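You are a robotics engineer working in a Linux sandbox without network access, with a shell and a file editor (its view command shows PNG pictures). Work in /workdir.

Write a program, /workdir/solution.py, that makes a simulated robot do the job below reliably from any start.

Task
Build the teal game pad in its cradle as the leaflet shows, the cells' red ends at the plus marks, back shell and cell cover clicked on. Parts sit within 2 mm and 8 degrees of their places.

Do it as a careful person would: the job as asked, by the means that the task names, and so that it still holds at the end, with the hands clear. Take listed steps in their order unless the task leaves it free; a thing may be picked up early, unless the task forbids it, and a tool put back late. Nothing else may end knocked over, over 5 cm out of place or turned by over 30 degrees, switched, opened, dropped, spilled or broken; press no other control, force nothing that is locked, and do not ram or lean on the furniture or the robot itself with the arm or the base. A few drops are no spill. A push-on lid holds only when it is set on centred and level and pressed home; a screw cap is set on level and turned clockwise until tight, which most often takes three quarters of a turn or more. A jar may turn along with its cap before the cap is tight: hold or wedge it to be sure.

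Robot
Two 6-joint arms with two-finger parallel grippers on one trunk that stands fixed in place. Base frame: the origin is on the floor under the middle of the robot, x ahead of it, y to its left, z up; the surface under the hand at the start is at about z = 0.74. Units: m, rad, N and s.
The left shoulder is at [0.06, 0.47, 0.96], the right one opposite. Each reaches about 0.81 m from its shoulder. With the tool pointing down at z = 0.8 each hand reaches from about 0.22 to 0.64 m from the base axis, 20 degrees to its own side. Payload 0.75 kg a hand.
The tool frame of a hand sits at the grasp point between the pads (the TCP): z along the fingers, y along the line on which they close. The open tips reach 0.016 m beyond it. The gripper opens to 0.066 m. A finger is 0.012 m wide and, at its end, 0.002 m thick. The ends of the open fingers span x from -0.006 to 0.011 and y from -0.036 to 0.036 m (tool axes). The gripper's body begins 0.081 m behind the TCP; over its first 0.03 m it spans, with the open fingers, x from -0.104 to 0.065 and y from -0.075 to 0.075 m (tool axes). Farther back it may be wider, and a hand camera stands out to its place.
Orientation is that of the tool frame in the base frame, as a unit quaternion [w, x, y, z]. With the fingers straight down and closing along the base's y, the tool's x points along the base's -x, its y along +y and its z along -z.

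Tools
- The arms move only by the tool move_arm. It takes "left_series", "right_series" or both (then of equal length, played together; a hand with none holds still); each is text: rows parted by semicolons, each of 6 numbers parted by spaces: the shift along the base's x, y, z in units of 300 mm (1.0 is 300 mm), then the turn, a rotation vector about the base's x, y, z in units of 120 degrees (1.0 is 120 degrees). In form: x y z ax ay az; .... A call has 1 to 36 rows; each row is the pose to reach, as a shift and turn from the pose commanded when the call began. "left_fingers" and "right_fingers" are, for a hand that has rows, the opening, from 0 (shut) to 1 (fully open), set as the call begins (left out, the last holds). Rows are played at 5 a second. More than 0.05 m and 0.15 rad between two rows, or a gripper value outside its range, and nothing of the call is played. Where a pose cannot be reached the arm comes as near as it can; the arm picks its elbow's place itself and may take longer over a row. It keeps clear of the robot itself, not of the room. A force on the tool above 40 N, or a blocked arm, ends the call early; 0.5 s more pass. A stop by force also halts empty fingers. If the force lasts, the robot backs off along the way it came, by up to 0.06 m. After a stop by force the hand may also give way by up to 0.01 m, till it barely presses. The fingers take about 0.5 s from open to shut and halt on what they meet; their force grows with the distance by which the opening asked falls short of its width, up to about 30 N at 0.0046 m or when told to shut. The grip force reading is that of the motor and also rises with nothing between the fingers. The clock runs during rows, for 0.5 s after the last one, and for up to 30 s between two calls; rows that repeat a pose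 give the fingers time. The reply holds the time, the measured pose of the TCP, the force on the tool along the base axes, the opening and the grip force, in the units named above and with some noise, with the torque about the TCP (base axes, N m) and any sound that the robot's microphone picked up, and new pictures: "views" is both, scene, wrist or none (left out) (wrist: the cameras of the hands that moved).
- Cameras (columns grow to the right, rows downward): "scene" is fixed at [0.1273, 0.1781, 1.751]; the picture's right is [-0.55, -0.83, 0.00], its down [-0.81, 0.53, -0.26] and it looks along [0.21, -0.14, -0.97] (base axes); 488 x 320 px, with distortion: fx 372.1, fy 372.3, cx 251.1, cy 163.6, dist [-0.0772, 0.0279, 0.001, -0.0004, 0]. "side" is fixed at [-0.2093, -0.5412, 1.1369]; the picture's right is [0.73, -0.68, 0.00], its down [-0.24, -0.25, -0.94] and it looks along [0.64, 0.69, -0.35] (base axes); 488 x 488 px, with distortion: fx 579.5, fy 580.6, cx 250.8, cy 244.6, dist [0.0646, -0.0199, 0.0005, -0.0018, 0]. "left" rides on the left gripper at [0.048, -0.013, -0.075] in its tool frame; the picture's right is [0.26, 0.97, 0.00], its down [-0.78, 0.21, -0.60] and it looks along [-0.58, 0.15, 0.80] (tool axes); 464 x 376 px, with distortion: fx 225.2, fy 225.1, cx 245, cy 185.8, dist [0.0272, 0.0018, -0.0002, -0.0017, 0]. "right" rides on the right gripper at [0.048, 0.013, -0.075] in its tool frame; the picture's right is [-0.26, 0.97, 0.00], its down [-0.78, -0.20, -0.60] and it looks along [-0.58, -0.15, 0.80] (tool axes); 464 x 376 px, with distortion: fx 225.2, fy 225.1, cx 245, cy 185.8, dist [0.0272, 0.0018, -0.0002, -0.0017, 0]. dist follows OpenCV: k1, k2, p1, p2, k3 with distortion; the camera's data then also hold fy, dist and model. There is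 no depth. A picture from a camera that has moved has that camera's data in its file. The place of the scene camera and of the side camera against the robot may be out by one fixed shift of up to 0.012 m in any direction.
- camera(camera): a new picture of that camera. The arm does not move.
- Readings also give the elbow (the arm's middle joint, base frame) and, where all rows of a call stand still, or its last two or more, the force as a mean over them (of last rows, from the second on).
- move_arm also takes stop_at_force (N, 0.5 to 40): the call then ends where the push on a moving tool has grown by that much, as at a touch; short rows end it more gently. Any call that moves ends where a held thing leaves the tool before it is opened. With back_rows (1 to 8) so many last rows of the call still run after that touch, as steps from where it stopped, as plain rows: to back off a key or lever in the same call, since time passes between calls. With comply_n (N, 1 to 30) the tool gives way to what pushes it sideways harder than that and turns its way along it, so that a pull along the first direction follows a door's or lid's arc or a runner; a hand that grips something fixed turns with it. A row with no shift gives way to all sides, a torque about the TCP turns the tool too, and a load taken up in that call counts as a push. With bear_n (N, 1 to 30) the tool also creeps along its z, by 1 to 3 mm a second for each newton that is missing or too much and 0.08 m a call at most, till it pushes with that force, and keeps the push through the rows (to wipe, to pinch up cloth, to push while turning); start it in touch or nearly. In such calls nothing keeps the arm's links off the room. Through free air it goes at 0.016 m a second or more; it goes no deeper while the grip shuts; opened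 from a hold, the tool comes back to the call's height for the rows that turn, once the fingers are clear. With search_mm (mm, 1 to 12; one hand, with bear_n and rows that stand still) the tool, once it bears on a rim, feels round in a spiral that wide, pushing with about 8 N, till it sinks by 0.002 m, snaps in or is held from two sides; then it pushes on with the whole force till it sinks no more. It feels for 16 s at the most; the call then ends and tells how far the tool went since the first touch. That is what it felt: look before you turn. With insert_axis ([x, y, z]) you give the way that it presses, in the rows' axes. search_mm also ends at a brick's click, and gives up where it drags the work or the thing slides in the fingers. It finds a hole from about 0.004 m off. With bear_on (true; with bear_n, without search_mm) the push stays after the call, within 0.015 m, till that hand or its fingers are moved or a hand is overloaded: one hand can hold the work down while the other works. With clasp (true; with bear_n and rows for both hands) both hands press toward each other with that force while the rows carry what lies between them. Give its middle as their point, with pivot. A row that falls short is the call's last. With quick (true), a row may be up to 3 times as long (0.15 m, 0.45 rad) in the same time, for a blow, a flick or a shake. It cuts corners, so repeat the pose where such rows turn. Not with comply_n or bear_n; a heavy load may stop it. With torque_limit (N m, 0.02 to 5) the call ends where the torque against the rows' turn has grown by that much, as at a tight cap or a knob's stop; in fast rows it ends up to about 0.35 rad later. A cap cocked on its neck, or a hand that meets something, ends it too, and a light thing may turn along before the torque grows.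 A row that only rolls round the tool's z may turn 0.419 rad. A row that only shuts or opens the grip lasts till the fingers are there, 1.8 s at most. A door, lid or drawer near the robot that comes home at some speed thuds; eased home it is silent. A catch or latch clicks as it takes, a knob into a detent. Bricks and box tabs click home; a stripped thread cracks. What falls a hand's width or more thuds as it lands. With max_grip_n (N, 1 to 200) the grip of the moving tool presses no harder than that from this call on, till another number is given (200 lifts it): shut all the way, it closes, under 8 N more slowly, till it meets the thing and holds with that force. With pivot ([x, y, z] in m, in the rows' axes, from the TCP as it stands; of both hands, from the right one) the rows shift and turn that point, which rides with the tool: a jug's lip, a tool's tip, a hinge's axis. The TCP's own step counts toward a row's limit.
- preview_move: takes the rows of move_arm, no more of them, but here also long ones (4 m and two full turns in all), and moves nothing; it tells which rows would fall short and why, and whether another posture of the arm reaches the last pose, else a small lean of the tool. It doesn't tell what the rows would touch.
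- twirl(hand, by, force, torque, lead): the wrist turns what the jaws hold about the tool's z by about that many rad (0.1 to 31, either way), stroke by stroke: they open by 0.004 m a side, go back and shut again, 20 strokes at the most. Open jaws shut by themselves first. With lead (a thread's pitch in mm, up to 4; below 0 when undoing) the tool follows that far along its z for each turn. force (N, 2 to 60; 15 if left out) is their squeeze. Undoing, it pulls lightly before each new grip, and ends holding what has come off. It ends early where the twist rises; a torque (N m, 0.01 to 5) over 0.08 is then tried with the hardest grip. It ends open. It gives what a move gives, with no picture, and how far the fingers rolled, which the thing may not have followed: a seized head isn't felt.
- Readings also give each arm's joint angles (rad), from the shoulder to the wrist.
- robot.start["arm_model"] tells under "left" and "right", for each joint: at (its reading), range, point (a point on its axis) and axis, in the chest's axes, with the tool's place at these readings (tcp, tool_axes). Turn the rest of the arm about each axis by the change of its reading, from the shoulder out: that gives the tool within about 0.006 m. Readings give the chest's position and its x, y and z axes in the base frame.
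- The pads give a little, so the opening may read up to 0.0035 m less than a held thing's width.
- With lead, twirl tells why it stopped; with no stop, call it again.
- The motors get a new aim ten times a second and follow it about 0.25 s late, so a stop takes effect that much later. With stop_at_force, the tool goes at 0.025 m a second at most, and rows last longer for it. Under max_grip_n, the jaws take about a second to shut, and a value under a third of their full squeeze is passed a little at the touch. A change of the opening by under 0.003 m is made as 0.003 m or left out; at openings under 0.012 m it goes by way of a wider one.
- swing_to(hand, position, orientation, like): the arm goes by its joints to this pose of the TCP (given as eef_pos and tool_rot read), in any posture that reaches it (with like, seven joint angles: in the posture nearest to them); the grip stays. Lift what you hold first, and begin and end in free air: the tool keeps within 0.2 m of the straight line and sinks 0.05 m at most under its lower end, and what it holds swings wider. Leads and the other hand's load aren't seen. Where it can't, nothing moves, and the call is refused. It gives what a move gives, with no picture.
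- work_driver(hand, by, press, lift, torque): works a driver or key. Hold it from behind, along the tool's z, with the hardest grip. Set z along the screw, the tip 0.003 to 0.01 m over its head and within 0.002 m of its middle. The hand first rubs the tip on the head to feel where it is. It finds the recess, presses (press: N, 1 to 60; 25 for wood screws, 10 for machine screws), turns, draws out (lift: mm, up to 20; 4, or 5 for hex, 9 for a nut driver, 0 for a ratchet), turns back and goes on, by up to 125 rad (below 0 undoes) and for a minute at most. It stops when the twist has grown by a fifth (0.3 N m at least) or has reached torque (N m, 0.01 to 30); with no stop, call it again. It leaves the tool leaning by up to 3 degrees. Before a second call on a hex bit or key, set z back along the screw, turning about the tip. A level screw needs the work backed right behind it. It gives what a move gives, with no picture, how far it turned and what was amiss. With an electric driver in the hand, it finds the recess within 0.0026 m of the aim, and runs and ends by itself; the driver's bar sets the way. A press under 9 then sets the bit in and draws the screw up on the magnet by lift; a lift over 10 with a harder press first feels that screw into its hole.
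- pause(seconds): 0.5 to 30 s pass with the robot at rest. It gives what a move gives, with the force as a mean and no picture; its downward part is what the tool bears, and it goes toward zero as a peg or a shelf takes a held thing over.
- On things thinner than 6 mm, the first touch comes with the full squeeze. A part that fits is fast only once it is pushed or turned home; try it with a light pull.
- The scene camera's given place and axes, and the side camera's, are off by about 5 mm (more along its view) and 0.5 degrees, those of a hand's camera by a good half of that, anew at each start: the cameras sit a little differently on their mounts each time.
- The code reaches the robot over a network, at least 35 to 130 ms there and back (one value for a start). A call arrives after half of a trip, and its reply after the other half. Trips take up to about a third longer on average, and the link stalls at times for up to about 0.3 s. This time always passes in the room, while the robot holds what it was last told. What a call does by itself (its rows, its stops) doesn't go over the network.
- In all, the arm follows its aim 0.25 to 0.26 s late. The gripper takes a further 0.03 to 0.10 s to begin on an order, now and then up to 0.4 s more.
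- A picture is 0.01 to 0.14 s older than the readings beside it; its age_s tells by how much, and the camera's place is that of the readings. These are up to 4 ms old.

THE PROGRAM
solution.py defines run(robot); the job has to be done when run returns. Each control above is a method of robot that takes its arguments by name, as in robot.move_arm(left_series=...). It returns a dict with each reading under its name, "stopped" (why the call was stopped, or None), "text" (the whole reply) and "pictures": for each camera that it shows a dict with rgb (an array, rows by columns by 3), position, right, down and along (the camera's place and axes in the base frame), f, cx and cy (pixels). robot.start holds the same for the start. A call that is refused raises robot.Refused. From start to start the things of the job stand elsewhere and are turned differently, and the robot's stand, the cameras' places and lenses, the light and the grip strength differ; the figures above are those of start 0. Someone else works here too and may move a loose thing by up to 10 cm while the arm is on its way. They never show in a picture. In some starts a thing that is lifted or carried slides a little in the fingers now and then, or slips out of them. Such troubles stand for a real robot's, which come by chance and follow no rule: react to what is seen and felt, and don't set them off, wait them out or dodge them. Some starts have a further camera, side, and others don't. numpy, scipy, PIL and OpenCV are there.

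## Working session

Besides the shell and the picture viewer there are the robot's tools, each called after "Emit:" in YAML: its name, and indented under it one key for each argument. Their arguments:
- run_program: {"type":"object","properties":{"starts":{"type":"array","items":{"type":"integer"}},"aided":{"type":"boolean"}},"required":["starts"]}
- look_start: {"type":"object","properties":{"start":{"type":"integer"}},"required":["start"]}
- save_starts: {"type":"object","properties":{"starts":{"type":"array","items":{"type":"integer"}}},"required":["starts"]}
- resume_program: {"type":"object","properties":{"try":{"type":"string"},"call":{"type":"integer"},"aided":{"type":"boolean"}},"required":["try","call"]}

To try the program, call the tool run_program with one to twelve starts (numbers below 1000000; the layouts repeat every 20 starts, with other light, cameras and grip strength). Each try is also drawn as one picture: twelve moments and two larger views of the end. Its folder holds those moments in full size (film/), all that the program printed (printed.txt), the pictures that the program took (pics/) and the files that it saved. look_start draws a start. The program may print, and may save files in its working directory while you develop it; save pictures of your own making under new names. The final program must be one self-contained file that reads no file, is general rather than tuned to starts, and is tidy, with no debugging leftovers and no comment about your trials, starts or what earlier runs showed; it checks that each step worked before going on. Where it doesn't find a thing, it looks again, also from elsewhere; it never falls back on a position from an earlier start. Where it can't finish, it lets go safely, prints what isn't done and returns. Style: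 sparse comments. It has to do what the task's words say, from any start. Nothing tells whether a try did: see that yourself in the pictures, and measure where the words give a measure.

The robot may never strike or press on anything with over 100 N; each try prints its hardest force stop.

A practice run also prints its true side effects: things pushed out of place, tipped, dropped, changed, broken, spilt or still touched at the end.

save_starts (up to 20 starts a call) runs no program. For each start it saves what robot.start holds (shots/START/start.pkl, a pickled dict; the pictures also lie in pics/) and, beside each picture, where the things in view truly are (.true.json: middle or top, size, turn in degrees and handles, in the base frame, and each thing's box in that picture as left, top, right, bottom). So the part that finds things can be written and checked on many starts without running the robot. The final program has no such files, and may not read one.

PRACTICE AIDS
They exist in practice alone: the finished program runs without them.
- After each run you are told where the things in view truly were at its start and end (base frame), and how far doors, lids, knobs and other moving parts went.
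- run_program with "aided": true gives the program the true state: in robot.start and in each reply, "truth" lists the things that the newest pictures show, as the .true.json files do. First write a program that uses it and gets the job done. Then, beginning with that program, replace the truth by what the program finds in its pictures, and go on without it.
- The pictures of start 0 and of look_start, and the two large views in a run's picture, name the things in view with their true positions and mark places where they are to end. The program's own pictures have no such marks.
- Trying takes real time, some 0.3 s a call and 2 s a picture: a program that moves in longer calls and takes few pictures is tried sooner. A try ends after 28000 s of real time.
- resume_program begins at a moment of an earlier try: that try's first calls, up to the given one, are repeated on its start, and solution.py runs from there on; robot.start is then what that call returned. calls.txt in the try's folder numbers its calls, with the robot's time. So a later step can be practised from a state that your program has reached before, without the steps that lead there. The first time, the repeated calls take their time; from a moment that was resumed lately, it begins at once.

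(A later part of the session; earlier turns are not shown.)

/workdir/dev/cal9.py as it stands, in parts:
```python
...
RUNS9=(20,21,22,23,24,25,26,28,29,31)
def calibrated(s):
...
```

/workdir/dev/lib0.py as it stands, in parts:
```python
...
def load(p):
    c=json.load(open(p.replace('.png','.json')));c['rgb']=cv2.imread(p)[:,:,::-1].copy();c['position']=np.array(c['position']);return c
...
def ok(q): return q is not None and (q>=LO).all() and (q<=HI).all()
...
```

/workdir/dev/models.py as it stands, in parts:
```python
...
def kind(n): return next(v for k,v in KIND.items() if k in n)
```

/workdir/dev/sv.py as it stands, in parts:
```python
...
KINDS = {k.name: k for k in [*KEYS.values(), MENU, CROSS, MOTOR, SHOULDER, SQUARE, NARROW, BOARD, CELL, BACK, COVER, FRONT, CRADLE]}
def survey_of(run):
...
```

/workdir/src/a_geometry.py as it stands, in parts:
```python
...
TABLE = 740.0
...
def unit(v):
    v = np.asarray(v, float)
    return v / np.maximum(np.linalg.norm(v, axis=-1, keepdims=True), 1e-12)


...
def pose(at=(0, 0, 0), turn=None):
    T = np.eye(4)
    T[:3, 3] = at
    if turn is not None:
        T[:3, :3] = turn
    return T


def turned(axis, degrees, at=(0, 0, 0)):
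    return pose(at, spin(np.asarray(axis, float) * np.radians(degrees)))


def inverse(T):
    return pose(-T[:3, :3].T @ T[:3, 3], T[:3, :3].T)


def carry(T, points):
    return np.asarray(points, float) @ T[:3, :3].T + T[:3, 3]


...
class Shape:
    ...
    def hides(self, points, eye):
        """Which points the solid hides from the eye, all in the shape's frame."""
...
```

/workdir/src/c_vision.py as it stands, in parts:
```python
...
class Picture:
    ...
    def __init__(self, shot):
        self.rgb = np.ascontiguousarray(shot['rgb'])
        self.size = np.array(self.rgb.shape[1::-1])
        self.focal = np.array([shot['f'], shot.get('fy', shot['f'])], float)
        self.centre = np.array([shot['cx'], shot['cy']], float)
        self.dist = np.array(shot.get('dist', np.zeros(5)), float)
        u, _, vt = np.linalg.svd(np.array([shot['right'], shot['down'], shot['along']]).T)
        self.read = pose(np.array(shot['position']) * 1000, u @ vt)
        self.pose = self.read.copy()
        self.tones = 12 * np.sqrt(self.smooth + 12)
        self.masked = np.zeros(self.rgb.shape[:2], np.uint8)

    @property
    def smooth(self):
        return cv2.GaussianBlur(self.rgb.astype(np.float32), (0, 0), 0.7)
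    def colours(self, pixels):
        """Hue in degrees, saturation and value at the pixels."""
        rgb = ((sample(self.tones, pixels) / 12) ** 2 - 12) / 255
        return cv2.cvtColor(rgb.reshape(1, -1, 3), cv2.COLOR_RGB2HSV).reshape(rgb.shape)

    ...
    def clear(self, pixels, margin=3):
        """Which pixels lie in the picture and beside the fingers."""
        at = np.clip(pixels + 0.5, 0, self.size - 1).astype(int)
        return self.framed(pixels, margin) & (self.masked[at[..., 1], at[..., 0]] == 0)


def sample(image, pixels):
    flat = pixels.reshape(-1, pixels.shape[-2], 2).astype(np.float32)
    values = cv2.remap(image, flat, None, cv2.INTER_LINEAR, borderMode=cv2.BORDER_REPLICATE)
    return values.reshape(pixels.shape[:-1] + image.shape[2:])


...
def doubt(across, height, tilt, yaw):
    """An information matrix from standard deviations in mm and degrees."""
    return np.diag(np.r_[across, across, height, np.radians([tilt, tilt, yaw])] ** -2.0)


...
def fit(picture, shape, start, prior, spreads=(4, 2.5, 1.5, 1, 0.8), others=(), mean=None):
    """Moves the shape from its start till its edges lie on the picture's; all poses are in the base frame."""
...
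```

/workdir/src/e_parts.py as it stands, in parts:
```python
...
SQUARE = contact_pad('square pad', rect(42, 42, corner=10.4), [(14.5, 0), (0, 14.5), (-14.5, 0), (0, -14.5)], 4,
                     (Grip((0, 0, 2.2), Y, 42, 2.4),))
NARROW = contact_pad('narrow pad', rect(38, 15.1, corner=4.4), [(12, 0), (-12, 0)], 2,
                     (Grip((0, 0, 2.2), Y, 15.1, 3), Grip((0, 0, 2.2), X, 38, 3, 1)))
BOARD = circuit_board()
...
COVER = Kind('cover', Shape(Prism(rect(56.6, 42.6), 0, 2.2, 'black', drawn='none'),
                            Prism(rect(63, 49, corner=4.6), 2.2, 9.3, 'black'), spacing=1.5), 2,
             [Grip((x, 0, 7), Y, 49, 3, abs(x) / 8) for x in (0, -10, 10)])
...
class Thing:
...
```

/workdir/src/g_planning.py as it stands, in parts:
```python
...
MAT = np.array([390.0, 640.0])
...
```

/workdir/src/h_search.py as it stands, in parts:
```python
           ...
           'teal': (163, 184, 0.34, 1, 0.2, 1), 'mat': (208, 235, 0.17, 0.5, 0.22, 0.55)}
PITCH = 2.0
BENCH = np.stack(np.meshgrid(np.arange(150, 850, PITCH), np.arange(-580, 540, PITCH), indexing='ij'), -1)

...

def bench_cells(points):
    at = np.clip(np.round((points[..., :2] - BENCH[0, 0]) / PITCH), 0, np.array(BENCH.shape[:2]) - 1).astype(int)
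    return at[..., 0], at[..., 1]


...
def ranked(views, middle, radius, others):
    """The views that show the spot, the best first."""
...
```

View /workdir/tmp/a.png

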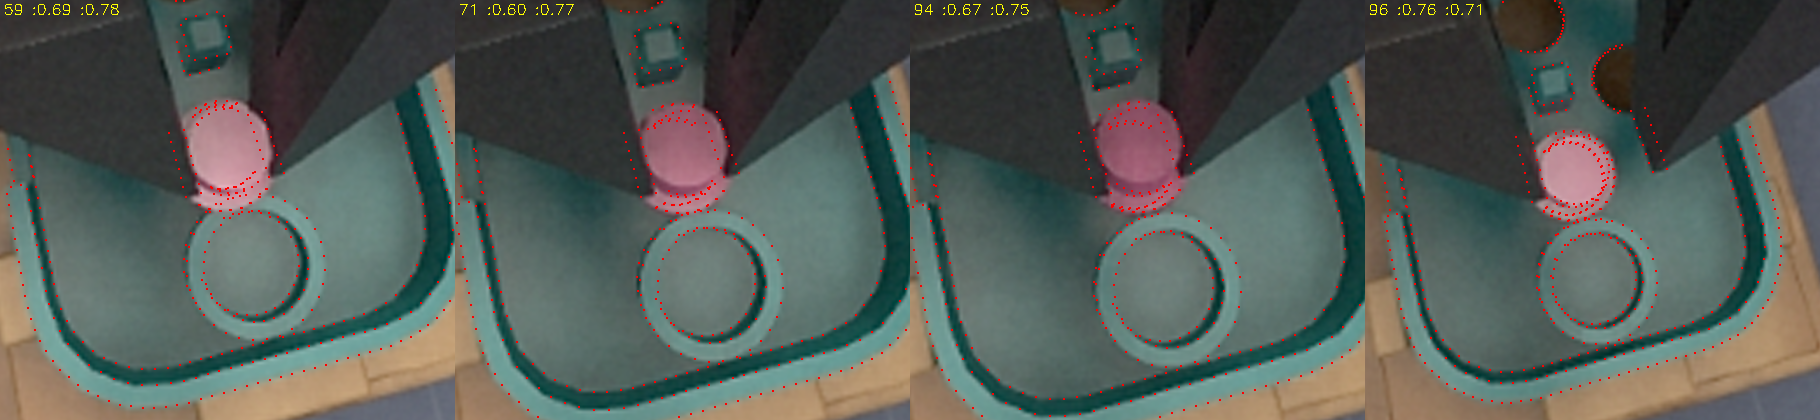

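```bash
cd /workdir; python - <<'E'
s=open('src/c_vision.py').read()
s=s.replace("""        self.masked = np.zeros(self.rgb.shape[:2], np.uint8)

    @property""","""        self.masked = np.zeros(self.rgb.shape[:2], np.uint8)
        self.gain = np.ones(3, np.float32)

    @property""").replace("rgb = ((sample(self.tones, pixels) / 12) ** 2 - 12) / 255","rgb = ((sample(self.tones, pixels) / 12) ** 2 - 12) * self.gain / 255")
open('src/c_vision.py','w').write(s)
s=open('src/h_search.py').read()
s=s.replace("def bench_cells(","""def balance(views, mat):
    \"\"\"Sets each view's gains so that the mat has its standard colour.\"\"\"
    points = BENCH[::5, ::5][(abs(BENCH[::5, ::5] - mat) < MAT / 2 - 30).all(2)]
    points, logs = np.c_[points, np.full(len(points), TABLE)], {}
    for view in views:
        pixels = view.pixels(points)
        shown = view.clear(pixels) & (unit(points - view.pose[:3, 3]) @ view.pose[:3, 2] > 0.5)
        logs[view] = np.log(sample(view.smooth, pixels)[shown] + 1)
    for view in views:
        usual = np.median(np.vstack([own for other, own in logs.items() if other.arm is view.arm]), 0)
        alike = logs[view][np.ptp(logs[view] - usual, axis=1) < 0.25]
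        view.gain = (MAT_COLOUR / np.exp(np.median(alike, 0) if len(alike) > 40 else usual)).astype(np.float32)


def bench_cells(""").replace("PITCH = 2.0\n","MAT_COLOUR = np.array([67, 76, 92])\nPITCH = 2.0\n")
open('src/h_search.py','w').write(s)
E
cat > dev/t41.py <<'E'
exec(open('/workdir/dev/sv.py').read().split("if __name__")[0]);_o=ortho
exec(open('/workdir/dev/cal9.py').read().split("if __name__")[0])
K={k.name:k for k in KINDS.values()};AL=sum((pickle.load(open(f'/workdir/tmp/all{s}.pkl','rb')) for s in(24,31)),[]);D={}
def take(V,things,mat):
    balance(V,mat)
    for t in things:
        sh=t.kind.shape
        for p in ranked(V,t.middle,sh.radius,[])[:4]:
            g=fit(p,sh,t.pose,doubt(1.5,1,.3,1.5),(2,1.5,1))
            if g.support<.55: continue
            P,N,num=sh.skin;eye=carry(inverse(g.pose),p.pose[:3,3]);k=np.flatnonzero((N@g.pose[2,:3]>.8));k=k[~sh.hides(P[k]+.7*N[k],eye)]
            uv=p.pixels(carry(g.pose,P[k]));k,uv=k[p.clear(uv)],uv[p.clear(uv)]
            if len(k)<10: continue
            hsv=p.colours(uv);names=np.array([x.colour for x in sh.prisms])[num[k]-1]
            for n in set(names):
                if (names==n).sum()>30 and not(n=='black' and t.kind in(SQUARE,NARROW,BOARD)):
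                    h=hsv[names==n].copy();h[:,0]=(h[:,0]+60)%360-60;D.setdefault(n,[]).append(np.median(h,0))
    for p in V:
        pts=np.c_[mat+np.random.uniform(-1,1,(400,2))*(180,300),np.full(400,740)];uv=p.pixels(pts);ok=p.clear(uv)&(unit(p.pose[:3,3]-pts)[:,2]>.75)
        if ok.sum()>20: h=p.colours(uv[ok]);h=h[(abs(h[:,0]-220)<40)];D.setdefault('mat',[]).extend(h[:10])
for s in RUNS9:
    arms,V,S=calibrated(s);V=[p for p in V if p.tag in('survey','shell')]
    take(V,[Thing(K[kn],T) for s_,kn,sc,T,sel in AL if s_==s and sel and sc>.5],S[:2,3]+(0,-8))
A,V,S,T=survey_of('013_start46');take(V,T[2:]+[Thing(COVER,turned(Z,55,(268,195,740)))],S['mat']);print([v.gain for v in V[::8]])
for n,v in D.items():
    v=np.array(v);print(f'{n:8s}{len(v):5d}',*[np.percentile(v[:,k],(2,10,50,90,98)).round(2 if k else 0) for k in range(3)])
E
python dev/t41.py
```

```text
[array([0.91, 0.95, 0.98], dtype=float32), array([1.05, 1.12, 1.32], dtype=float32), array([1.02, 1.13, 1.23], dtype=float32), array([1.14, 1.26, 1.37], dtype=float32), array([0.91, 0.95, 0.99], dtype=float32)]
pad       103 [ 31.  38.  46.  67. 101.] [0.03 0.04 0.06 0.08 0.1 ] [0.58 0.62 0.71 0.75 0.77]
black     227 [-14.   9.  40.  77. 223.] [0.02 0.03 0.05 0.09 0.12] [0.13 0.15 0.23 0.47 0.57]
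holder     39 [19. 37. 40. 43. 45.] [0.12 0.12 0.14 0.16 0.17] [0.49 0.56 0.67 0.72 0.75]
green      39 [122. 127. 134. 139. 143.] [0.19 0.26 0.48 0.59 0.63] [0.24 0.28 0.32 0.41 0.48]
yellow     87 [48. 49. 50. 51. 52.] [0.59 0.64 0.71 0.77 0.79] [0.49 0.56 0.7  0.8  0.84]
brass      83 [37. 38. 40. 45. 54.] [0.5  0.59 0.72 0.77 0.78] [0.29 0.33 0.48 0.86 1.04]
pink       41 [-26. -24. -23. -20. -18.] [0.36 0.41 0.5  0.54 0.54] [0.58 0.64 0.75 0.82 0.89]
orange     35 [21. 22. 26. 28. 28.] [0.52 0.61 0.85 0.9  0.91] [0.54 0.65 0.75 0.81 0.86]
purple     41 [268. 270. 272. 273. 282.] [0.2  0.43 0.54 0.57 0.6 ] [0.32 0.42 0.49 0.6  0.69]
white      36 [28. 32. 37. 44. 48.] [0.04 0.05 0.08 0.11 0.12] [0.59 0.71 0.78 0.92 0.95]
grey       63 [ -0.  20.  34. 210. 222.] [0.02 0.02 0.03 0.05 0.07] [0.47 0.52 0.62 0.69 0.72]
mat      2502 [182. 216. 219. 221. 225.] [0.2  0.25 0.28 0.31 0.69] [0.15 0.22 0.34 0.39 0.42]
teal       40 [175. 176. 176. 177. 177.] [0.56 0.59 0.62 0.64 0.64] [0.41 0.45 0.49 0.53 0.57]
steel       3 [28. 29. 37. 39. 40.] [0.05 0.05 0.05 0.07 0.07] [0.24 0.24 0.26 0.26 0.26]
```

```bash
cd /workdir && wc -l src/*.py dev/*.py && cat build.sh
```

```text
   225 src/a_geometry.py
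   214 src/b_arm.py
   203 src/c_vision.py
    87 src/d_fingers.py
   162 src/e_parts.py
    46 src/f_calibration.py
   141 src/g_planning.py
   258 src/h_search.py
   365 src/i_job.py
    44 dev/cal9.py
     8 dev/data.py
    29 dev/det.py
    30 dev/e1.py
    19 dev/e2.py
    27 dev/e3.py
    60 dev/e4.py
    49 dev/e5.py
   104 dev/eng.py
    51 dev/fingerfit.py
    34 dev/kin.py
    89 dev/lib0.py
    23 dev/logs.py
    43 dev/models.py
    23 dev/ortho.py
    21 dev/plot.py
    56 dev/rec.py
    47 dev/shellfit.py
    19 dev/show.py
    35 dev/sv.py
    16 dev/t1.py
     5 dev/t10.py
     9 dev/t11.py
    32 dev/t12.py
    46 dev/t13.py
     3 dev/t14.py
    24 dev/t15.py
     7 dev/t16.py
    29 dev/t17.py
    18 dev/t18.py
    11 dev/t19.py
    15 dev/t2.py
    27 dev/t20.py
    15 dev/t21.py
     9 dev/t22.py
     7 dev/t23.py
     9 dev/t24.py
    15 dev/t25.py
    14 dev/t26.py
     6 dev/t27.py
    16 dev/t28.py
    10 dev/t29.py
     6 dev/t3.py
    12 dev/t30.py
    26 dev/t31.py
     9 dev/t32.py
     9 dev/t33.py
     3 dev/t34.py
    11 dev/t35.py
    12 dev/t36.py
     7 dev/t37.py
    11 dev/t38.py
     4 dev/t39.py
     8 dev/t4.py
    18 dev/t40.py
    26 dev/t41.py
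    17 dev/t5.py
    36 dev/t6.py
    14 dev/t7.py
    18 dev/t8.py
    33 dev/t9.py
    13 dev/v8.py
   132 dev/x1.py
    36 dev/x2.py
    16 dev/x3.py
  3332 total
#!/bin/bash
cd /workdir; cat src/*.py dev/rec.py "$@" > solution.py; python -c "import ast;ast.parse(open('solution.py').read())"
```

```bash
cd /workdir && cat src/a_geometry.py src/b_arm.py
```

```text
"""Builds the teal game pad in its cradle. Lengths are in mm, poses are 4x4 matrices."""
import contextlib
import itertools
from dataclasses import dataclass
from functools import cached_property

import cv2
import numpy as np
from scipy.spatial import ConvexHull, cKDTree
from scipy.spatial.transform import Rotation

X, Y, Z = np.eye(3)
TABLE = 740.0


# ---------------------------------------------------------------- geometry

def unit(v):
    v = np.asarray(v, float)
    return v / np.maximum(np.linalg.norm(v, axis=-1, keepdims=True), 1e-12)


def spin(vector):
    return cv2.Rodrigues(np.asarray(vector, float))[0]


def spin_of(matrix):
    return Rotation.from_matrix(matrix[:3, :3]).as_rotvec()


def pose(at=(0, 0, 0), turn=None):
    T = np.eye(4)
    T[:3, 3] = at
    if turn is not None:
        T[:3, :3] = turn
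    return T


def turned(axis, degrees, at=(0, 0, 0)):
    return pose(at, spin(np.asarray(axis, float) * np.radians(degrees)))


def inverse(T):
    return pose(-T[:3, :3].T @ T[:3, 3], T[:3, :3].T)


def carry(T, points):
    return np.asarray(points, float) @ T[:3, :3].T + T[:3, 3]


def carry_all(poses, points):
    return points @ np.swapaxes(poses[:, :3, :3], 1, 2) + poses[:, None, :3, 3]


def lifted(T, height):
    T = T.copy()
    T[..., 2, 3] += height
    return T


def nudged(T, step):
    """T shifted by step[:3] and turned about its own origin by step[3:], in the outer frame's axes."""
    return pose(T[:3, 3] + step[:3], spin(step[3:]) @ T[:3, :3])


def shifted(T, shift):
    return pose(T[:3, 3] + shift, T[:3, :3])


def difference(A, B):
    """The step that nudges B onto A."""
    return np.r_[A[:3, 3] - B[:3, 3], spin_of(A[:3, :3] @ B[:3, :3].T)]


def angle(a, b):
    return np.degrees(np.arccos(np.clip(unit(a) @ unit(b), -1, 1)))


def levelled(T):
    return turned(Z, heading(T), T[:3, 3])


def heading(T):
    return np.degrees(np.arctan2(T[1, 0], T[0, 0]))


def disc(diameter, x=0.0, y=0.0):
    a = np.linspace(0, 2 * np.pi, 32, endpoint=False)
    return np.c_[np.cos(a), np.sin(a)] * diameter / 2 + (x, y)


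def rect(length, width, x=0.0, y=0.0, corner=0.0):
    signs = np.array([(1, 1), (-1, 1), (-1, -1), (1, -1)])
    centres = signs * (length / 2 - corner, width / 2 - corner) + (x, y)
    if not corner:
        return centres
    a = np.radians(np.arange(4)[:, None] * 90 + np.linspace(0, 90, 7))
    return (centres[:, None] + corner * np.stack([np.cos(a), np.sin(a)], -1)).reshape(-1, 2)


def plus(length, width, x=0.0, y=0.0):
    arm = np.array([(length, -width), (length, width), (width, width)]) / 2
    return np.vstack([arm @ spin(Z * k * np.pi / 2)[:2, :2].T for k in range(4)]) + (x, y)


@dataclass
class Prism:
    outline: np.ndarray
    low: float
    high: float
    colour: str
    holes: tuple = ()
    drawn: str = 'all'


class Shape:
    """A rigid thing as a stack of prisms: its solid, its edges and points on its skin."""
    CELL = 0.2

    def __init__(self, *prisms, spacing=1.0):
        self.prisms, self.spacing = prisms, spacing
        flat = np.vstack([p.outline for p in prisms])
        self.levels = np.unique([(p.low, p.high) for p in prisms])
        self.low = np.r_[flat.min(0), self.levels[0]]
        self.high = np.r_[flat.max(0), self.levels[-1]]
        self.middle = (self.low + self.high) / 2
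        self.radius = np.linalg.norm(self.high - self.middle)
        self._fill()
        self._trace()

    def _fill(self):
        size = np.ceil((self.high - self.low)[:2] / self.CELL).astype(int) + 5
        self.grid = np.zeros((len(self.levels) + 1, size[1], size[0]), np.uint8)
        for index, p in enumerate(self.prisms, 1):
            mask = np.zeros(self.grid.shape[1:], np.uint8)
            for ring, value in [(p.outline, 1)] + [(hole, 0) for hole in p.holes]:
                corners = ((ring - self.low[:2]) / self.CELL + 2) * 16
                cv2.fillPoly(mask, [np.round(corners).astype(np.int32)], value, shift=4)
            first, last = np.searchsorted(self.levels, (p.low, p.high)) + 1
            self.grid[first:last, mask > 0] = index

    def inside(self, points):
        """The number of the prism at each point, or 0."""
        cell = (points[..., :2] - self.low[:2]) / self.CELL + 2.5
        column = np.clip(cell[..., 0].astype(int), 0, self.grid.shape[2] - 1)
        row = np.clip(cell[..., 1].astype(int), 0, self.grid.shape[1] - 1)
        return self.grid[np.searchsorted(self.levels, points[..., 2]), row, column]

    def _along(self, a, b):
        n = max(1, round(np.linalg.norm(b - a) / self.spacing))
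        return a + (b - a) * ((np.arange(n) + 0.5) / n)[:, None]

    def _trace(self):
        rows = []

        def add(a, b, first, second, smooth):
            points = self._along(a, b)
            rows.append(np.c_[points, np.tile(np.r_[unit(b - a), first, second, smooth], (len(points), 1))])

        for p in self.prisms:
            for ring in [p.outline] + [hole[::-1] for hole in p.holes] if p.drawn != 'none' else []:
                after = np.roll(ring, -1, 0)
                outward = np.cross(unit(np.c_[after - ring, np.zeros(len(ring))]), Z)
                for a, b, out, before in zip(ring, after, outward, np.roll(outward, 1, 0)):
                    add(np.r_[a, p.high], np.r_[b, p.high], Z, out, False)
                    if p.drawn == 'all':
                        add(np.r_[a, p.low], np.r_[b, p.low], -Z, out, False)
                    if p.drawn == 'all' and p.high - p.low > 1.7:
                        add(np.r_[a, p.low], np.r_[a, p.high], before, out, before @ out > 0.9)
        rows = np.vstack(rows)
        points, first, second, smooth = rows[:, :3], rows[:, 6:9], rows[:, 9:12], rows[:, 12] > 0
        sides = np.stack([a * first + b * second for a in (1, -1) for b in (1, -1)])
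        around = self.inside(points + 0.4 * sides)
        filled = (around > 0).sum(0)
        colours = np.array([''] + [p.colour for p in self.prisms])[around]
        painted = (filled == 2) & np.any([(colours[k] != colours[3]) & (around[k] > 0) for k in range(3)], 0)
        self.kept = np.where(smooth, around[0] == 0, (filled % 2 == 1) | painted)
        free = unit(np.where(smooth[:, None], sides[0], (sides * (around == 0)[..., None]).sum(0)))
        self.all_points = points
        self.points, self.tangents, self.first, self.second, self.smooth, self.free = (
            a[self.kept] for a in (points, rows[:, 3:6], first, second, smooth, free))

    @cached_property
    def skin(self):
        """Points about a millimetre apart on the surface, their normals and the numbers of their prisms."""
        counts = np.ceil((self.high - self.low) / 0.9).astype(int)
        lines = [np.linspace(a + 0.15, b - 0.15, n + 1) for a, b, n in zip(self.low, self.high, counts)]
        lattice = np.stack(np.meshgrid(*lines, indexing='ij'), -1)
        number = self.inside(lattice)
        empty = np.pad(number == 0, 1, constant_values=True)
        sides = [(sign * np.eye(3)[k], np.roll(empty, -sign, k)[1:-1, 1:-1, 1:-1]) for k in range(3) for sign in (1, -1)]
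        outer = (number > 0) & np.any([free for _, free in sides], 0)
        return lattice[outer], unit(sum(np.outer(free[outer], way) for way, free in sides)), number[outer]

    @cached_property
    def corners(self):
        return np.array([(*xy, z) for p in self.prisms for xy in p.outline for z in (p.low, p.high)])

    @cached_property
    def centroid(self):
        xy = (np.indices(self.grid.shape[:0:-1]).T - 2) * self.CELL + self.low[:2]
        slabs = [(layer > 0, a, b) for layer, a, b in zip(self.grid[1:], self.levels, self.levels[1:])]
        return np.average([(*xy[solid].mean(0), (a + b) / 2) for solid, a, b in slabs], 0,
                          [solid.sum() * (b - a) for solid, a, b in slabs])

    def hides(self, points, eye):
        """Which points the solid hides from the eye, all in the shape's frame."""
        way = unit(eye - points)
        way = np.where(abs(way) < 1e-9, 1e-9, way)
        spans = (np.stack([self.low, self.high])[:, None] - points) / way
        near, far = np.maximum(spans.min(0).max(1), 0), spans.max(0).min(1)
        hidden = np.zeros(len(points), bool)
        k = np.flatnonzero(far > near)
        if len(k):
            steps = int(np.clip((far - near)[k].max() / 0.6, 2, 70))
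            t = near[k, None] + (far - near)[k, None] * np.linspace(0, 1, steps) ** 1.3
            hidden[k] = self.inside(points[k, None] + way[k, None] * t[..., None]).any(1)
        return hidden

    def facing(self, eye):
        """Indices of the edge points that can be seen from the eye."""
        way = eye - self.points
        contour = ((way * self.first).sum(1) > 0) != ((way * self.second).sum(1) > 0)
        k = np.flatnonzero((contour | ~self.smooth) & (abs((unit(way) * self.tangents).sum(1)) < 0.95))
        return k[~self.hides(self.points[k] + 0.45 * self.free[k], eye)]


# ---------------------------------------------------------------- arms

UPPER_ARM, ELBOW_BEND, FOREARM, HAND = np.hypot(300, 60), np.arctan2(60, 300), 300.0, 199.8
LOWEST = np.array([-3.0, -1.5, 0.58, -2.9, 0.2, -3.05])
HIGHEST = np.array([3.0, 1.2, 2.9, 2.9, 2.15, 3.05])
FULL_GAP = 66.0
SAFE_HEIGHT = 803.0
DRIFT_STEP = np.repeat([3, 0.015], 3)
DOWN = np.diag([-1.0, 1.0, -1.0])


class Setback(Exception):
    """Something went otherwise than planned; the step is tried anew."""


def about(axis, angles):
    return Rotation.from_rotvec(np.multiply.outer(np.ravel(angles), axis)).as_matrix().reshape(np.shape(angles) + (3, 3))


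def aimed(at, yaw=0.0, lean=0.0):
    """A tool pose with the fingers down, leaning away from the camera's side, turned about the vertical."""
    return pose(at, spin(Z * np.radians(yaw)) @ spin(-Y * np.radians(lean)) @ DOWN)


class Arm:
    """One arm: its kinematics with their calibration, and moves that allow for sag and friction."""

    def __init__(self, robot, side):
        self.robot, self.side = robot, side
        self.sign = -1 if side == 'left' else 1
        self.shoulder = np.array([60.0, -470.0 * self.sign, 960.0])
        along = unit([-0.577, -0.1528 * self.sign, 0.8024])
        right = unit(np.cross(along, Z))
        self.nominal_mount = pose((48.2, 12.7 * self.sign, -74.7), np.c_[right, np.cross(along, right), along])
        self.mount = self.nominal_mount.copy()
        self.errors = np.zeros(6)
        self.encoder_bias = np.zeros(6)
        self.drift, self.drift_doubt = np.zeros(6), 1.0
        self.home = aimed((270, -330 * self.sign, 960))
        self.mat = np.array([500.0, 0.0])
        self.opening = FULL_GAP
        self.load = self.hold = None
        self.note(robot.start)
        self.lose_aim()

    def forward(self, q):
        q = np.moveaxis(np.asarray(q, float), -1, 0)
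        base = about(Z, self.sign * q[0])
        forearm = base @ about(Y, q[1] + q[2])
        R = forearm @ about(Z, self.sign * q[3]) @ about(Y, q[4]) @ about(Z, self.sign * q[5])
        T = np.zeros(R.shape[:-2] + (4, 4))
        T[..., :3, :3], T[..., 3, 3] = R, 1
        T[..., :3, 3] = self.shoulder + base @ about(Y, q[1]) @ (60, 0, 300) + FOREARM * forearm[..., 2] + HAND * R[..., 2]
        return T

    def backward(self, T):
        wrist = T[..., :3, 3] - HAND * T[..., :3, 2] - self.shoulder
        yaw = np.arctan2(wrist[..., 1], wrist[..., 0])
        cosine = ((wrist ** 2).sum(-1) - UPPER_ARM ** 2 - FOREARM ** 2) / (2 * UPPER_ARM * FOREARM)
        elbow = np.arccos(np.clip(cosine, -1, 1))
        upper = (np.arctan2(np.hypot(wrist[..., 0], wrist[..., 1]), wrist[..., 2])
                 - np.arctan2(FOREARM * np.sin(elbow), UPPER_ARM + FOREARM * np.cos(elbow)))
        M = np.swapaxes(about(Z, yaw) @ about(Y, upper + elbow), -1, -2) @ T[..., :3, :3]
        return np.stack([self.sign * yaw, upper - ELBOW_BEND, elbow + ELBOW_BEND,
                         self.sign * np.arctan2(M[..., 1, 2], M[..., 0, 2]), np.arccos(np.clip(M[..., 2, 2], -1, 1)),
                         self.sign * np.arctan2(M[..., 2, 1], -M[..., 2, 0])], -1)

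    def tool_at(self, q):
        return self.forward(q + self.errors)

    def joints_for(self, T):
        return self.backward(T) - self.errors

    @property
    def tool(self):
        return self.tool_at(self.q)

    @staticmethod
    def play(q):
        """How far the joints sag behind their aim, and the half width of their friction bands."""
        forearm = np.sin(q[1] + q[2])
        lever = 0.6 * np.sin(q[1] + ELBOW_BEND) + 0.3 * forearm
        return (np.array([0, 7.2 + 26.7 * lever, 10.4 * forearm - 3.7, 0, 1, 0]) / 1000,
                np.array([2.5, 10.5 + 14.5 * lever, 7.3, 3, 3.8, 2.5]) / 1000)

    def note(self, reply):
        self.reply = reply
        self.gap = 1000 * reply[self.side + '_finger_gap']
        self.force = np.array(reply[self.side + '_force'])
        encoders = np.delete(reply[self.side + '_joint angles'], 2)
        shot = (reply.get('pictures') or {}).get(self.side)
        self.picture = Picture(shot) if shot else None
        if shot:
            self.q = self.backward(self.picture.read @ inverse(self.nominal_mount))
            self.encoder_bias += 0.3 * (self.q - encoders - self.encoder_bias)
            self.picture.q, self.picture.gap, self.picture.arm = self.q, self.gap, self
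            self.picture.pose = self.tool @ self.mount
            mask_fingers(self.picture, self.mount, self.gap)
        else:
            self.q = encoders + self.encoder_bias
        return self.picture

    def swing(self, q):
        """Goes by the joints; this also makes the commanded pose known."""
        T = nudged(self.forward(q), -self.drift)
        turn = Rotation.from_matrix(T[:3, :3]).as_quat(scalar_first=True)
        self.note(self.robot.swing_to(hand=self.side, position=list(T[:3, 3] / 1000), orientation=list(turn),
                                      like=list(np.insert(q, 2, 0))))
        self.aim, self.astray = np.array(q), False

    def lose_aim(self):
        self.aim, self.astray = self.q - self.play(self.q)[0], True

    def leads(self, path):
        """The aims that bring the joints along the path."""
        sag, band = self.play(self.q)
        lead, before, aims = np.clip(self.aim + sag - self.q, -band, band), self.q, []
        for q in path:
            sag, band = self.play(q)
            lead = np.clip(lead + 10 * (q - before), -band, band)
            aims.append(q - sag + lead)
            before = q
        return aims

    def play_rows(self, aims, opening=None, look=False, **options):
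        """Plays joint aims as rows, with more rows between those that lie too far apart."""
        rows, before = [], self.aim
        for aim in aims:
            for n in itertools.count(1):
                steps = before + np.outer(np.arange(n + 1) / n, aim - before)
                poses = self.forward(steps)
                if all((np.linalg.norm(difference(B, A).reshape(2, 3), axis=1) < (48, 0.147)).all()
                       for A, B in zip(poses, poses[1:])):
                    break
            rows += zip(steps[1:], poses[1:])
            before = aim
        if opening is not None:
            self.opening = float(np.clip(opening, 0, FULL_GAP))
            options[self.side + '_fingers'] = self.opening / FULL_GAP
        while rows:
            batch, rows = rows[:36], rows[36:]
            start = self.forward(self.aim)
            scale = np.repeat([300, np.radians(120)], 3)
            options[self.side + '_series'] = ';'.join(
                ' '.join(f'{x:.7f}' for x in difference(T, start) / scale) for _, T in batch)
            self.note(self.robot.move_arm(views='wrist' if look and not rows else 'none', **options))
            self.aim = batch[-1][0]
            if self.reply['stopped'] or any('out of reach' in key for key in self.reply):
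                trace('stopped', self.reply['stopped'], [v for k, v in self.reply.items() if 'of reach' in k])  # dev
                self.lose_aim()
                raise Setback(f"the {self.side} arm stopped: {self.reply['stopped'] or 'out of reach'}")

    def follow(self, path, rest=1, free=True, **options):
        """Moves along a path of joint angles; in free air it learns from where the arm ends up."""
        aims, before = self.leads(path), self.tool
        self.play_rows(aims + aims[-1:] * rest, **options)
        record(self, path, free)  # dev
        self.drift_doubt += 0.03 + (0.03 * np.linalg.norm(difference(self.tool, before) * np.repeat([1, 200], 3))) ** 2
        if free:
            gain = min(self.drift_doubt / (self.drift_doubt + 0.25), 0.8)
            change = np.clip(gain * difference(self.forward(self.q), self.forward(path[-1])), -DRIFT_STEP, DRIFT_STEP)
            self.drift, self.drift_doubt = self.drift + change, 0.25 * gain
            self.aim = self.aim + self.joint_step(self.aim, change)

    def stay(self, rows=1, **options):
        self.play_rows([self.aim] * rows, **options)

    def joint_step(self, q, change):
        here = self.forward(q)
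        by_joint = np.array([difference(T, here) for T in self.forward(q + 1e-5 * np.eye(6))]).T * 1e5
        return np.linalg.solve(by_joint, change)

    def line(self, T, step=12.0, start=None):
        """Joints along a straight way to T."""
        start = self.tool if start is None else start
        way = difference(T, start)
        n = int(max(np.linalg.norm(way[:3]) / step, np.linalg.norm(way[3:]) / 0.1)) + 1
        return list(self.joints_for(np.array([nudged(start, way * (k + 1) / n) for k in range(n)])))

    def arc(self, q, start):
        """Joints along the way to q in joint space."""
        way = difference(self.tool_at(q), self.tool_at(start))
        n = int(max(np.linalg.norm(way[:3]) / 36, abs(q - start).max() / 0.125, np.linalg.norm(way[3:]) / 0.125)) + 1
        return [start + (q - start) * (k + 1) / n for k in range(n)]

    def go(self, T, step=6.0, **options):
        self.follow(self.line(T, step), **options)

    def headroom(self, T):
        """How far the hand and its load would be above the safe height."""
        points = [BODY, on_fingers(finger_section(TIP[2]), FULL_GAP).reshape(-1, 3)]
        if self.load:
            points.append(carry(self.hold, self.load.kind.shape.corners))
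        return carry(T, np.vstack(points))[:, 2].min() - SAFE_HEIGHT

    def travel(self, T, **options):
        """Up, across and down to T."""
        up, over = (lifted(U, max(0, -self.headroom(U))) for U in (self.tool, T))
        if self.astray:
            with contextlib.suppress(Setback):
                self.go(lifted(up, 20), 10, free=False)
            self.swing(np.clip(self.aim, LOWEST + 0.02, HIGHEST - 0.02))
            up = self.tool
        path = self.line(up, 15)
        for q in self.arc(self.joints_for(over), path[-1]):
            U = self.tool_at(q)
            q[1] += min(0, self.headroom(U)) / np.linalg.norm(U[:2, 3] - self.shoulder[:2])
            path.append(q)
        self.follow(path + self.line(T, 12, over), **options)

    def holds(self, width):
        return width - 4.5 < self.gap < width + 1.5
```

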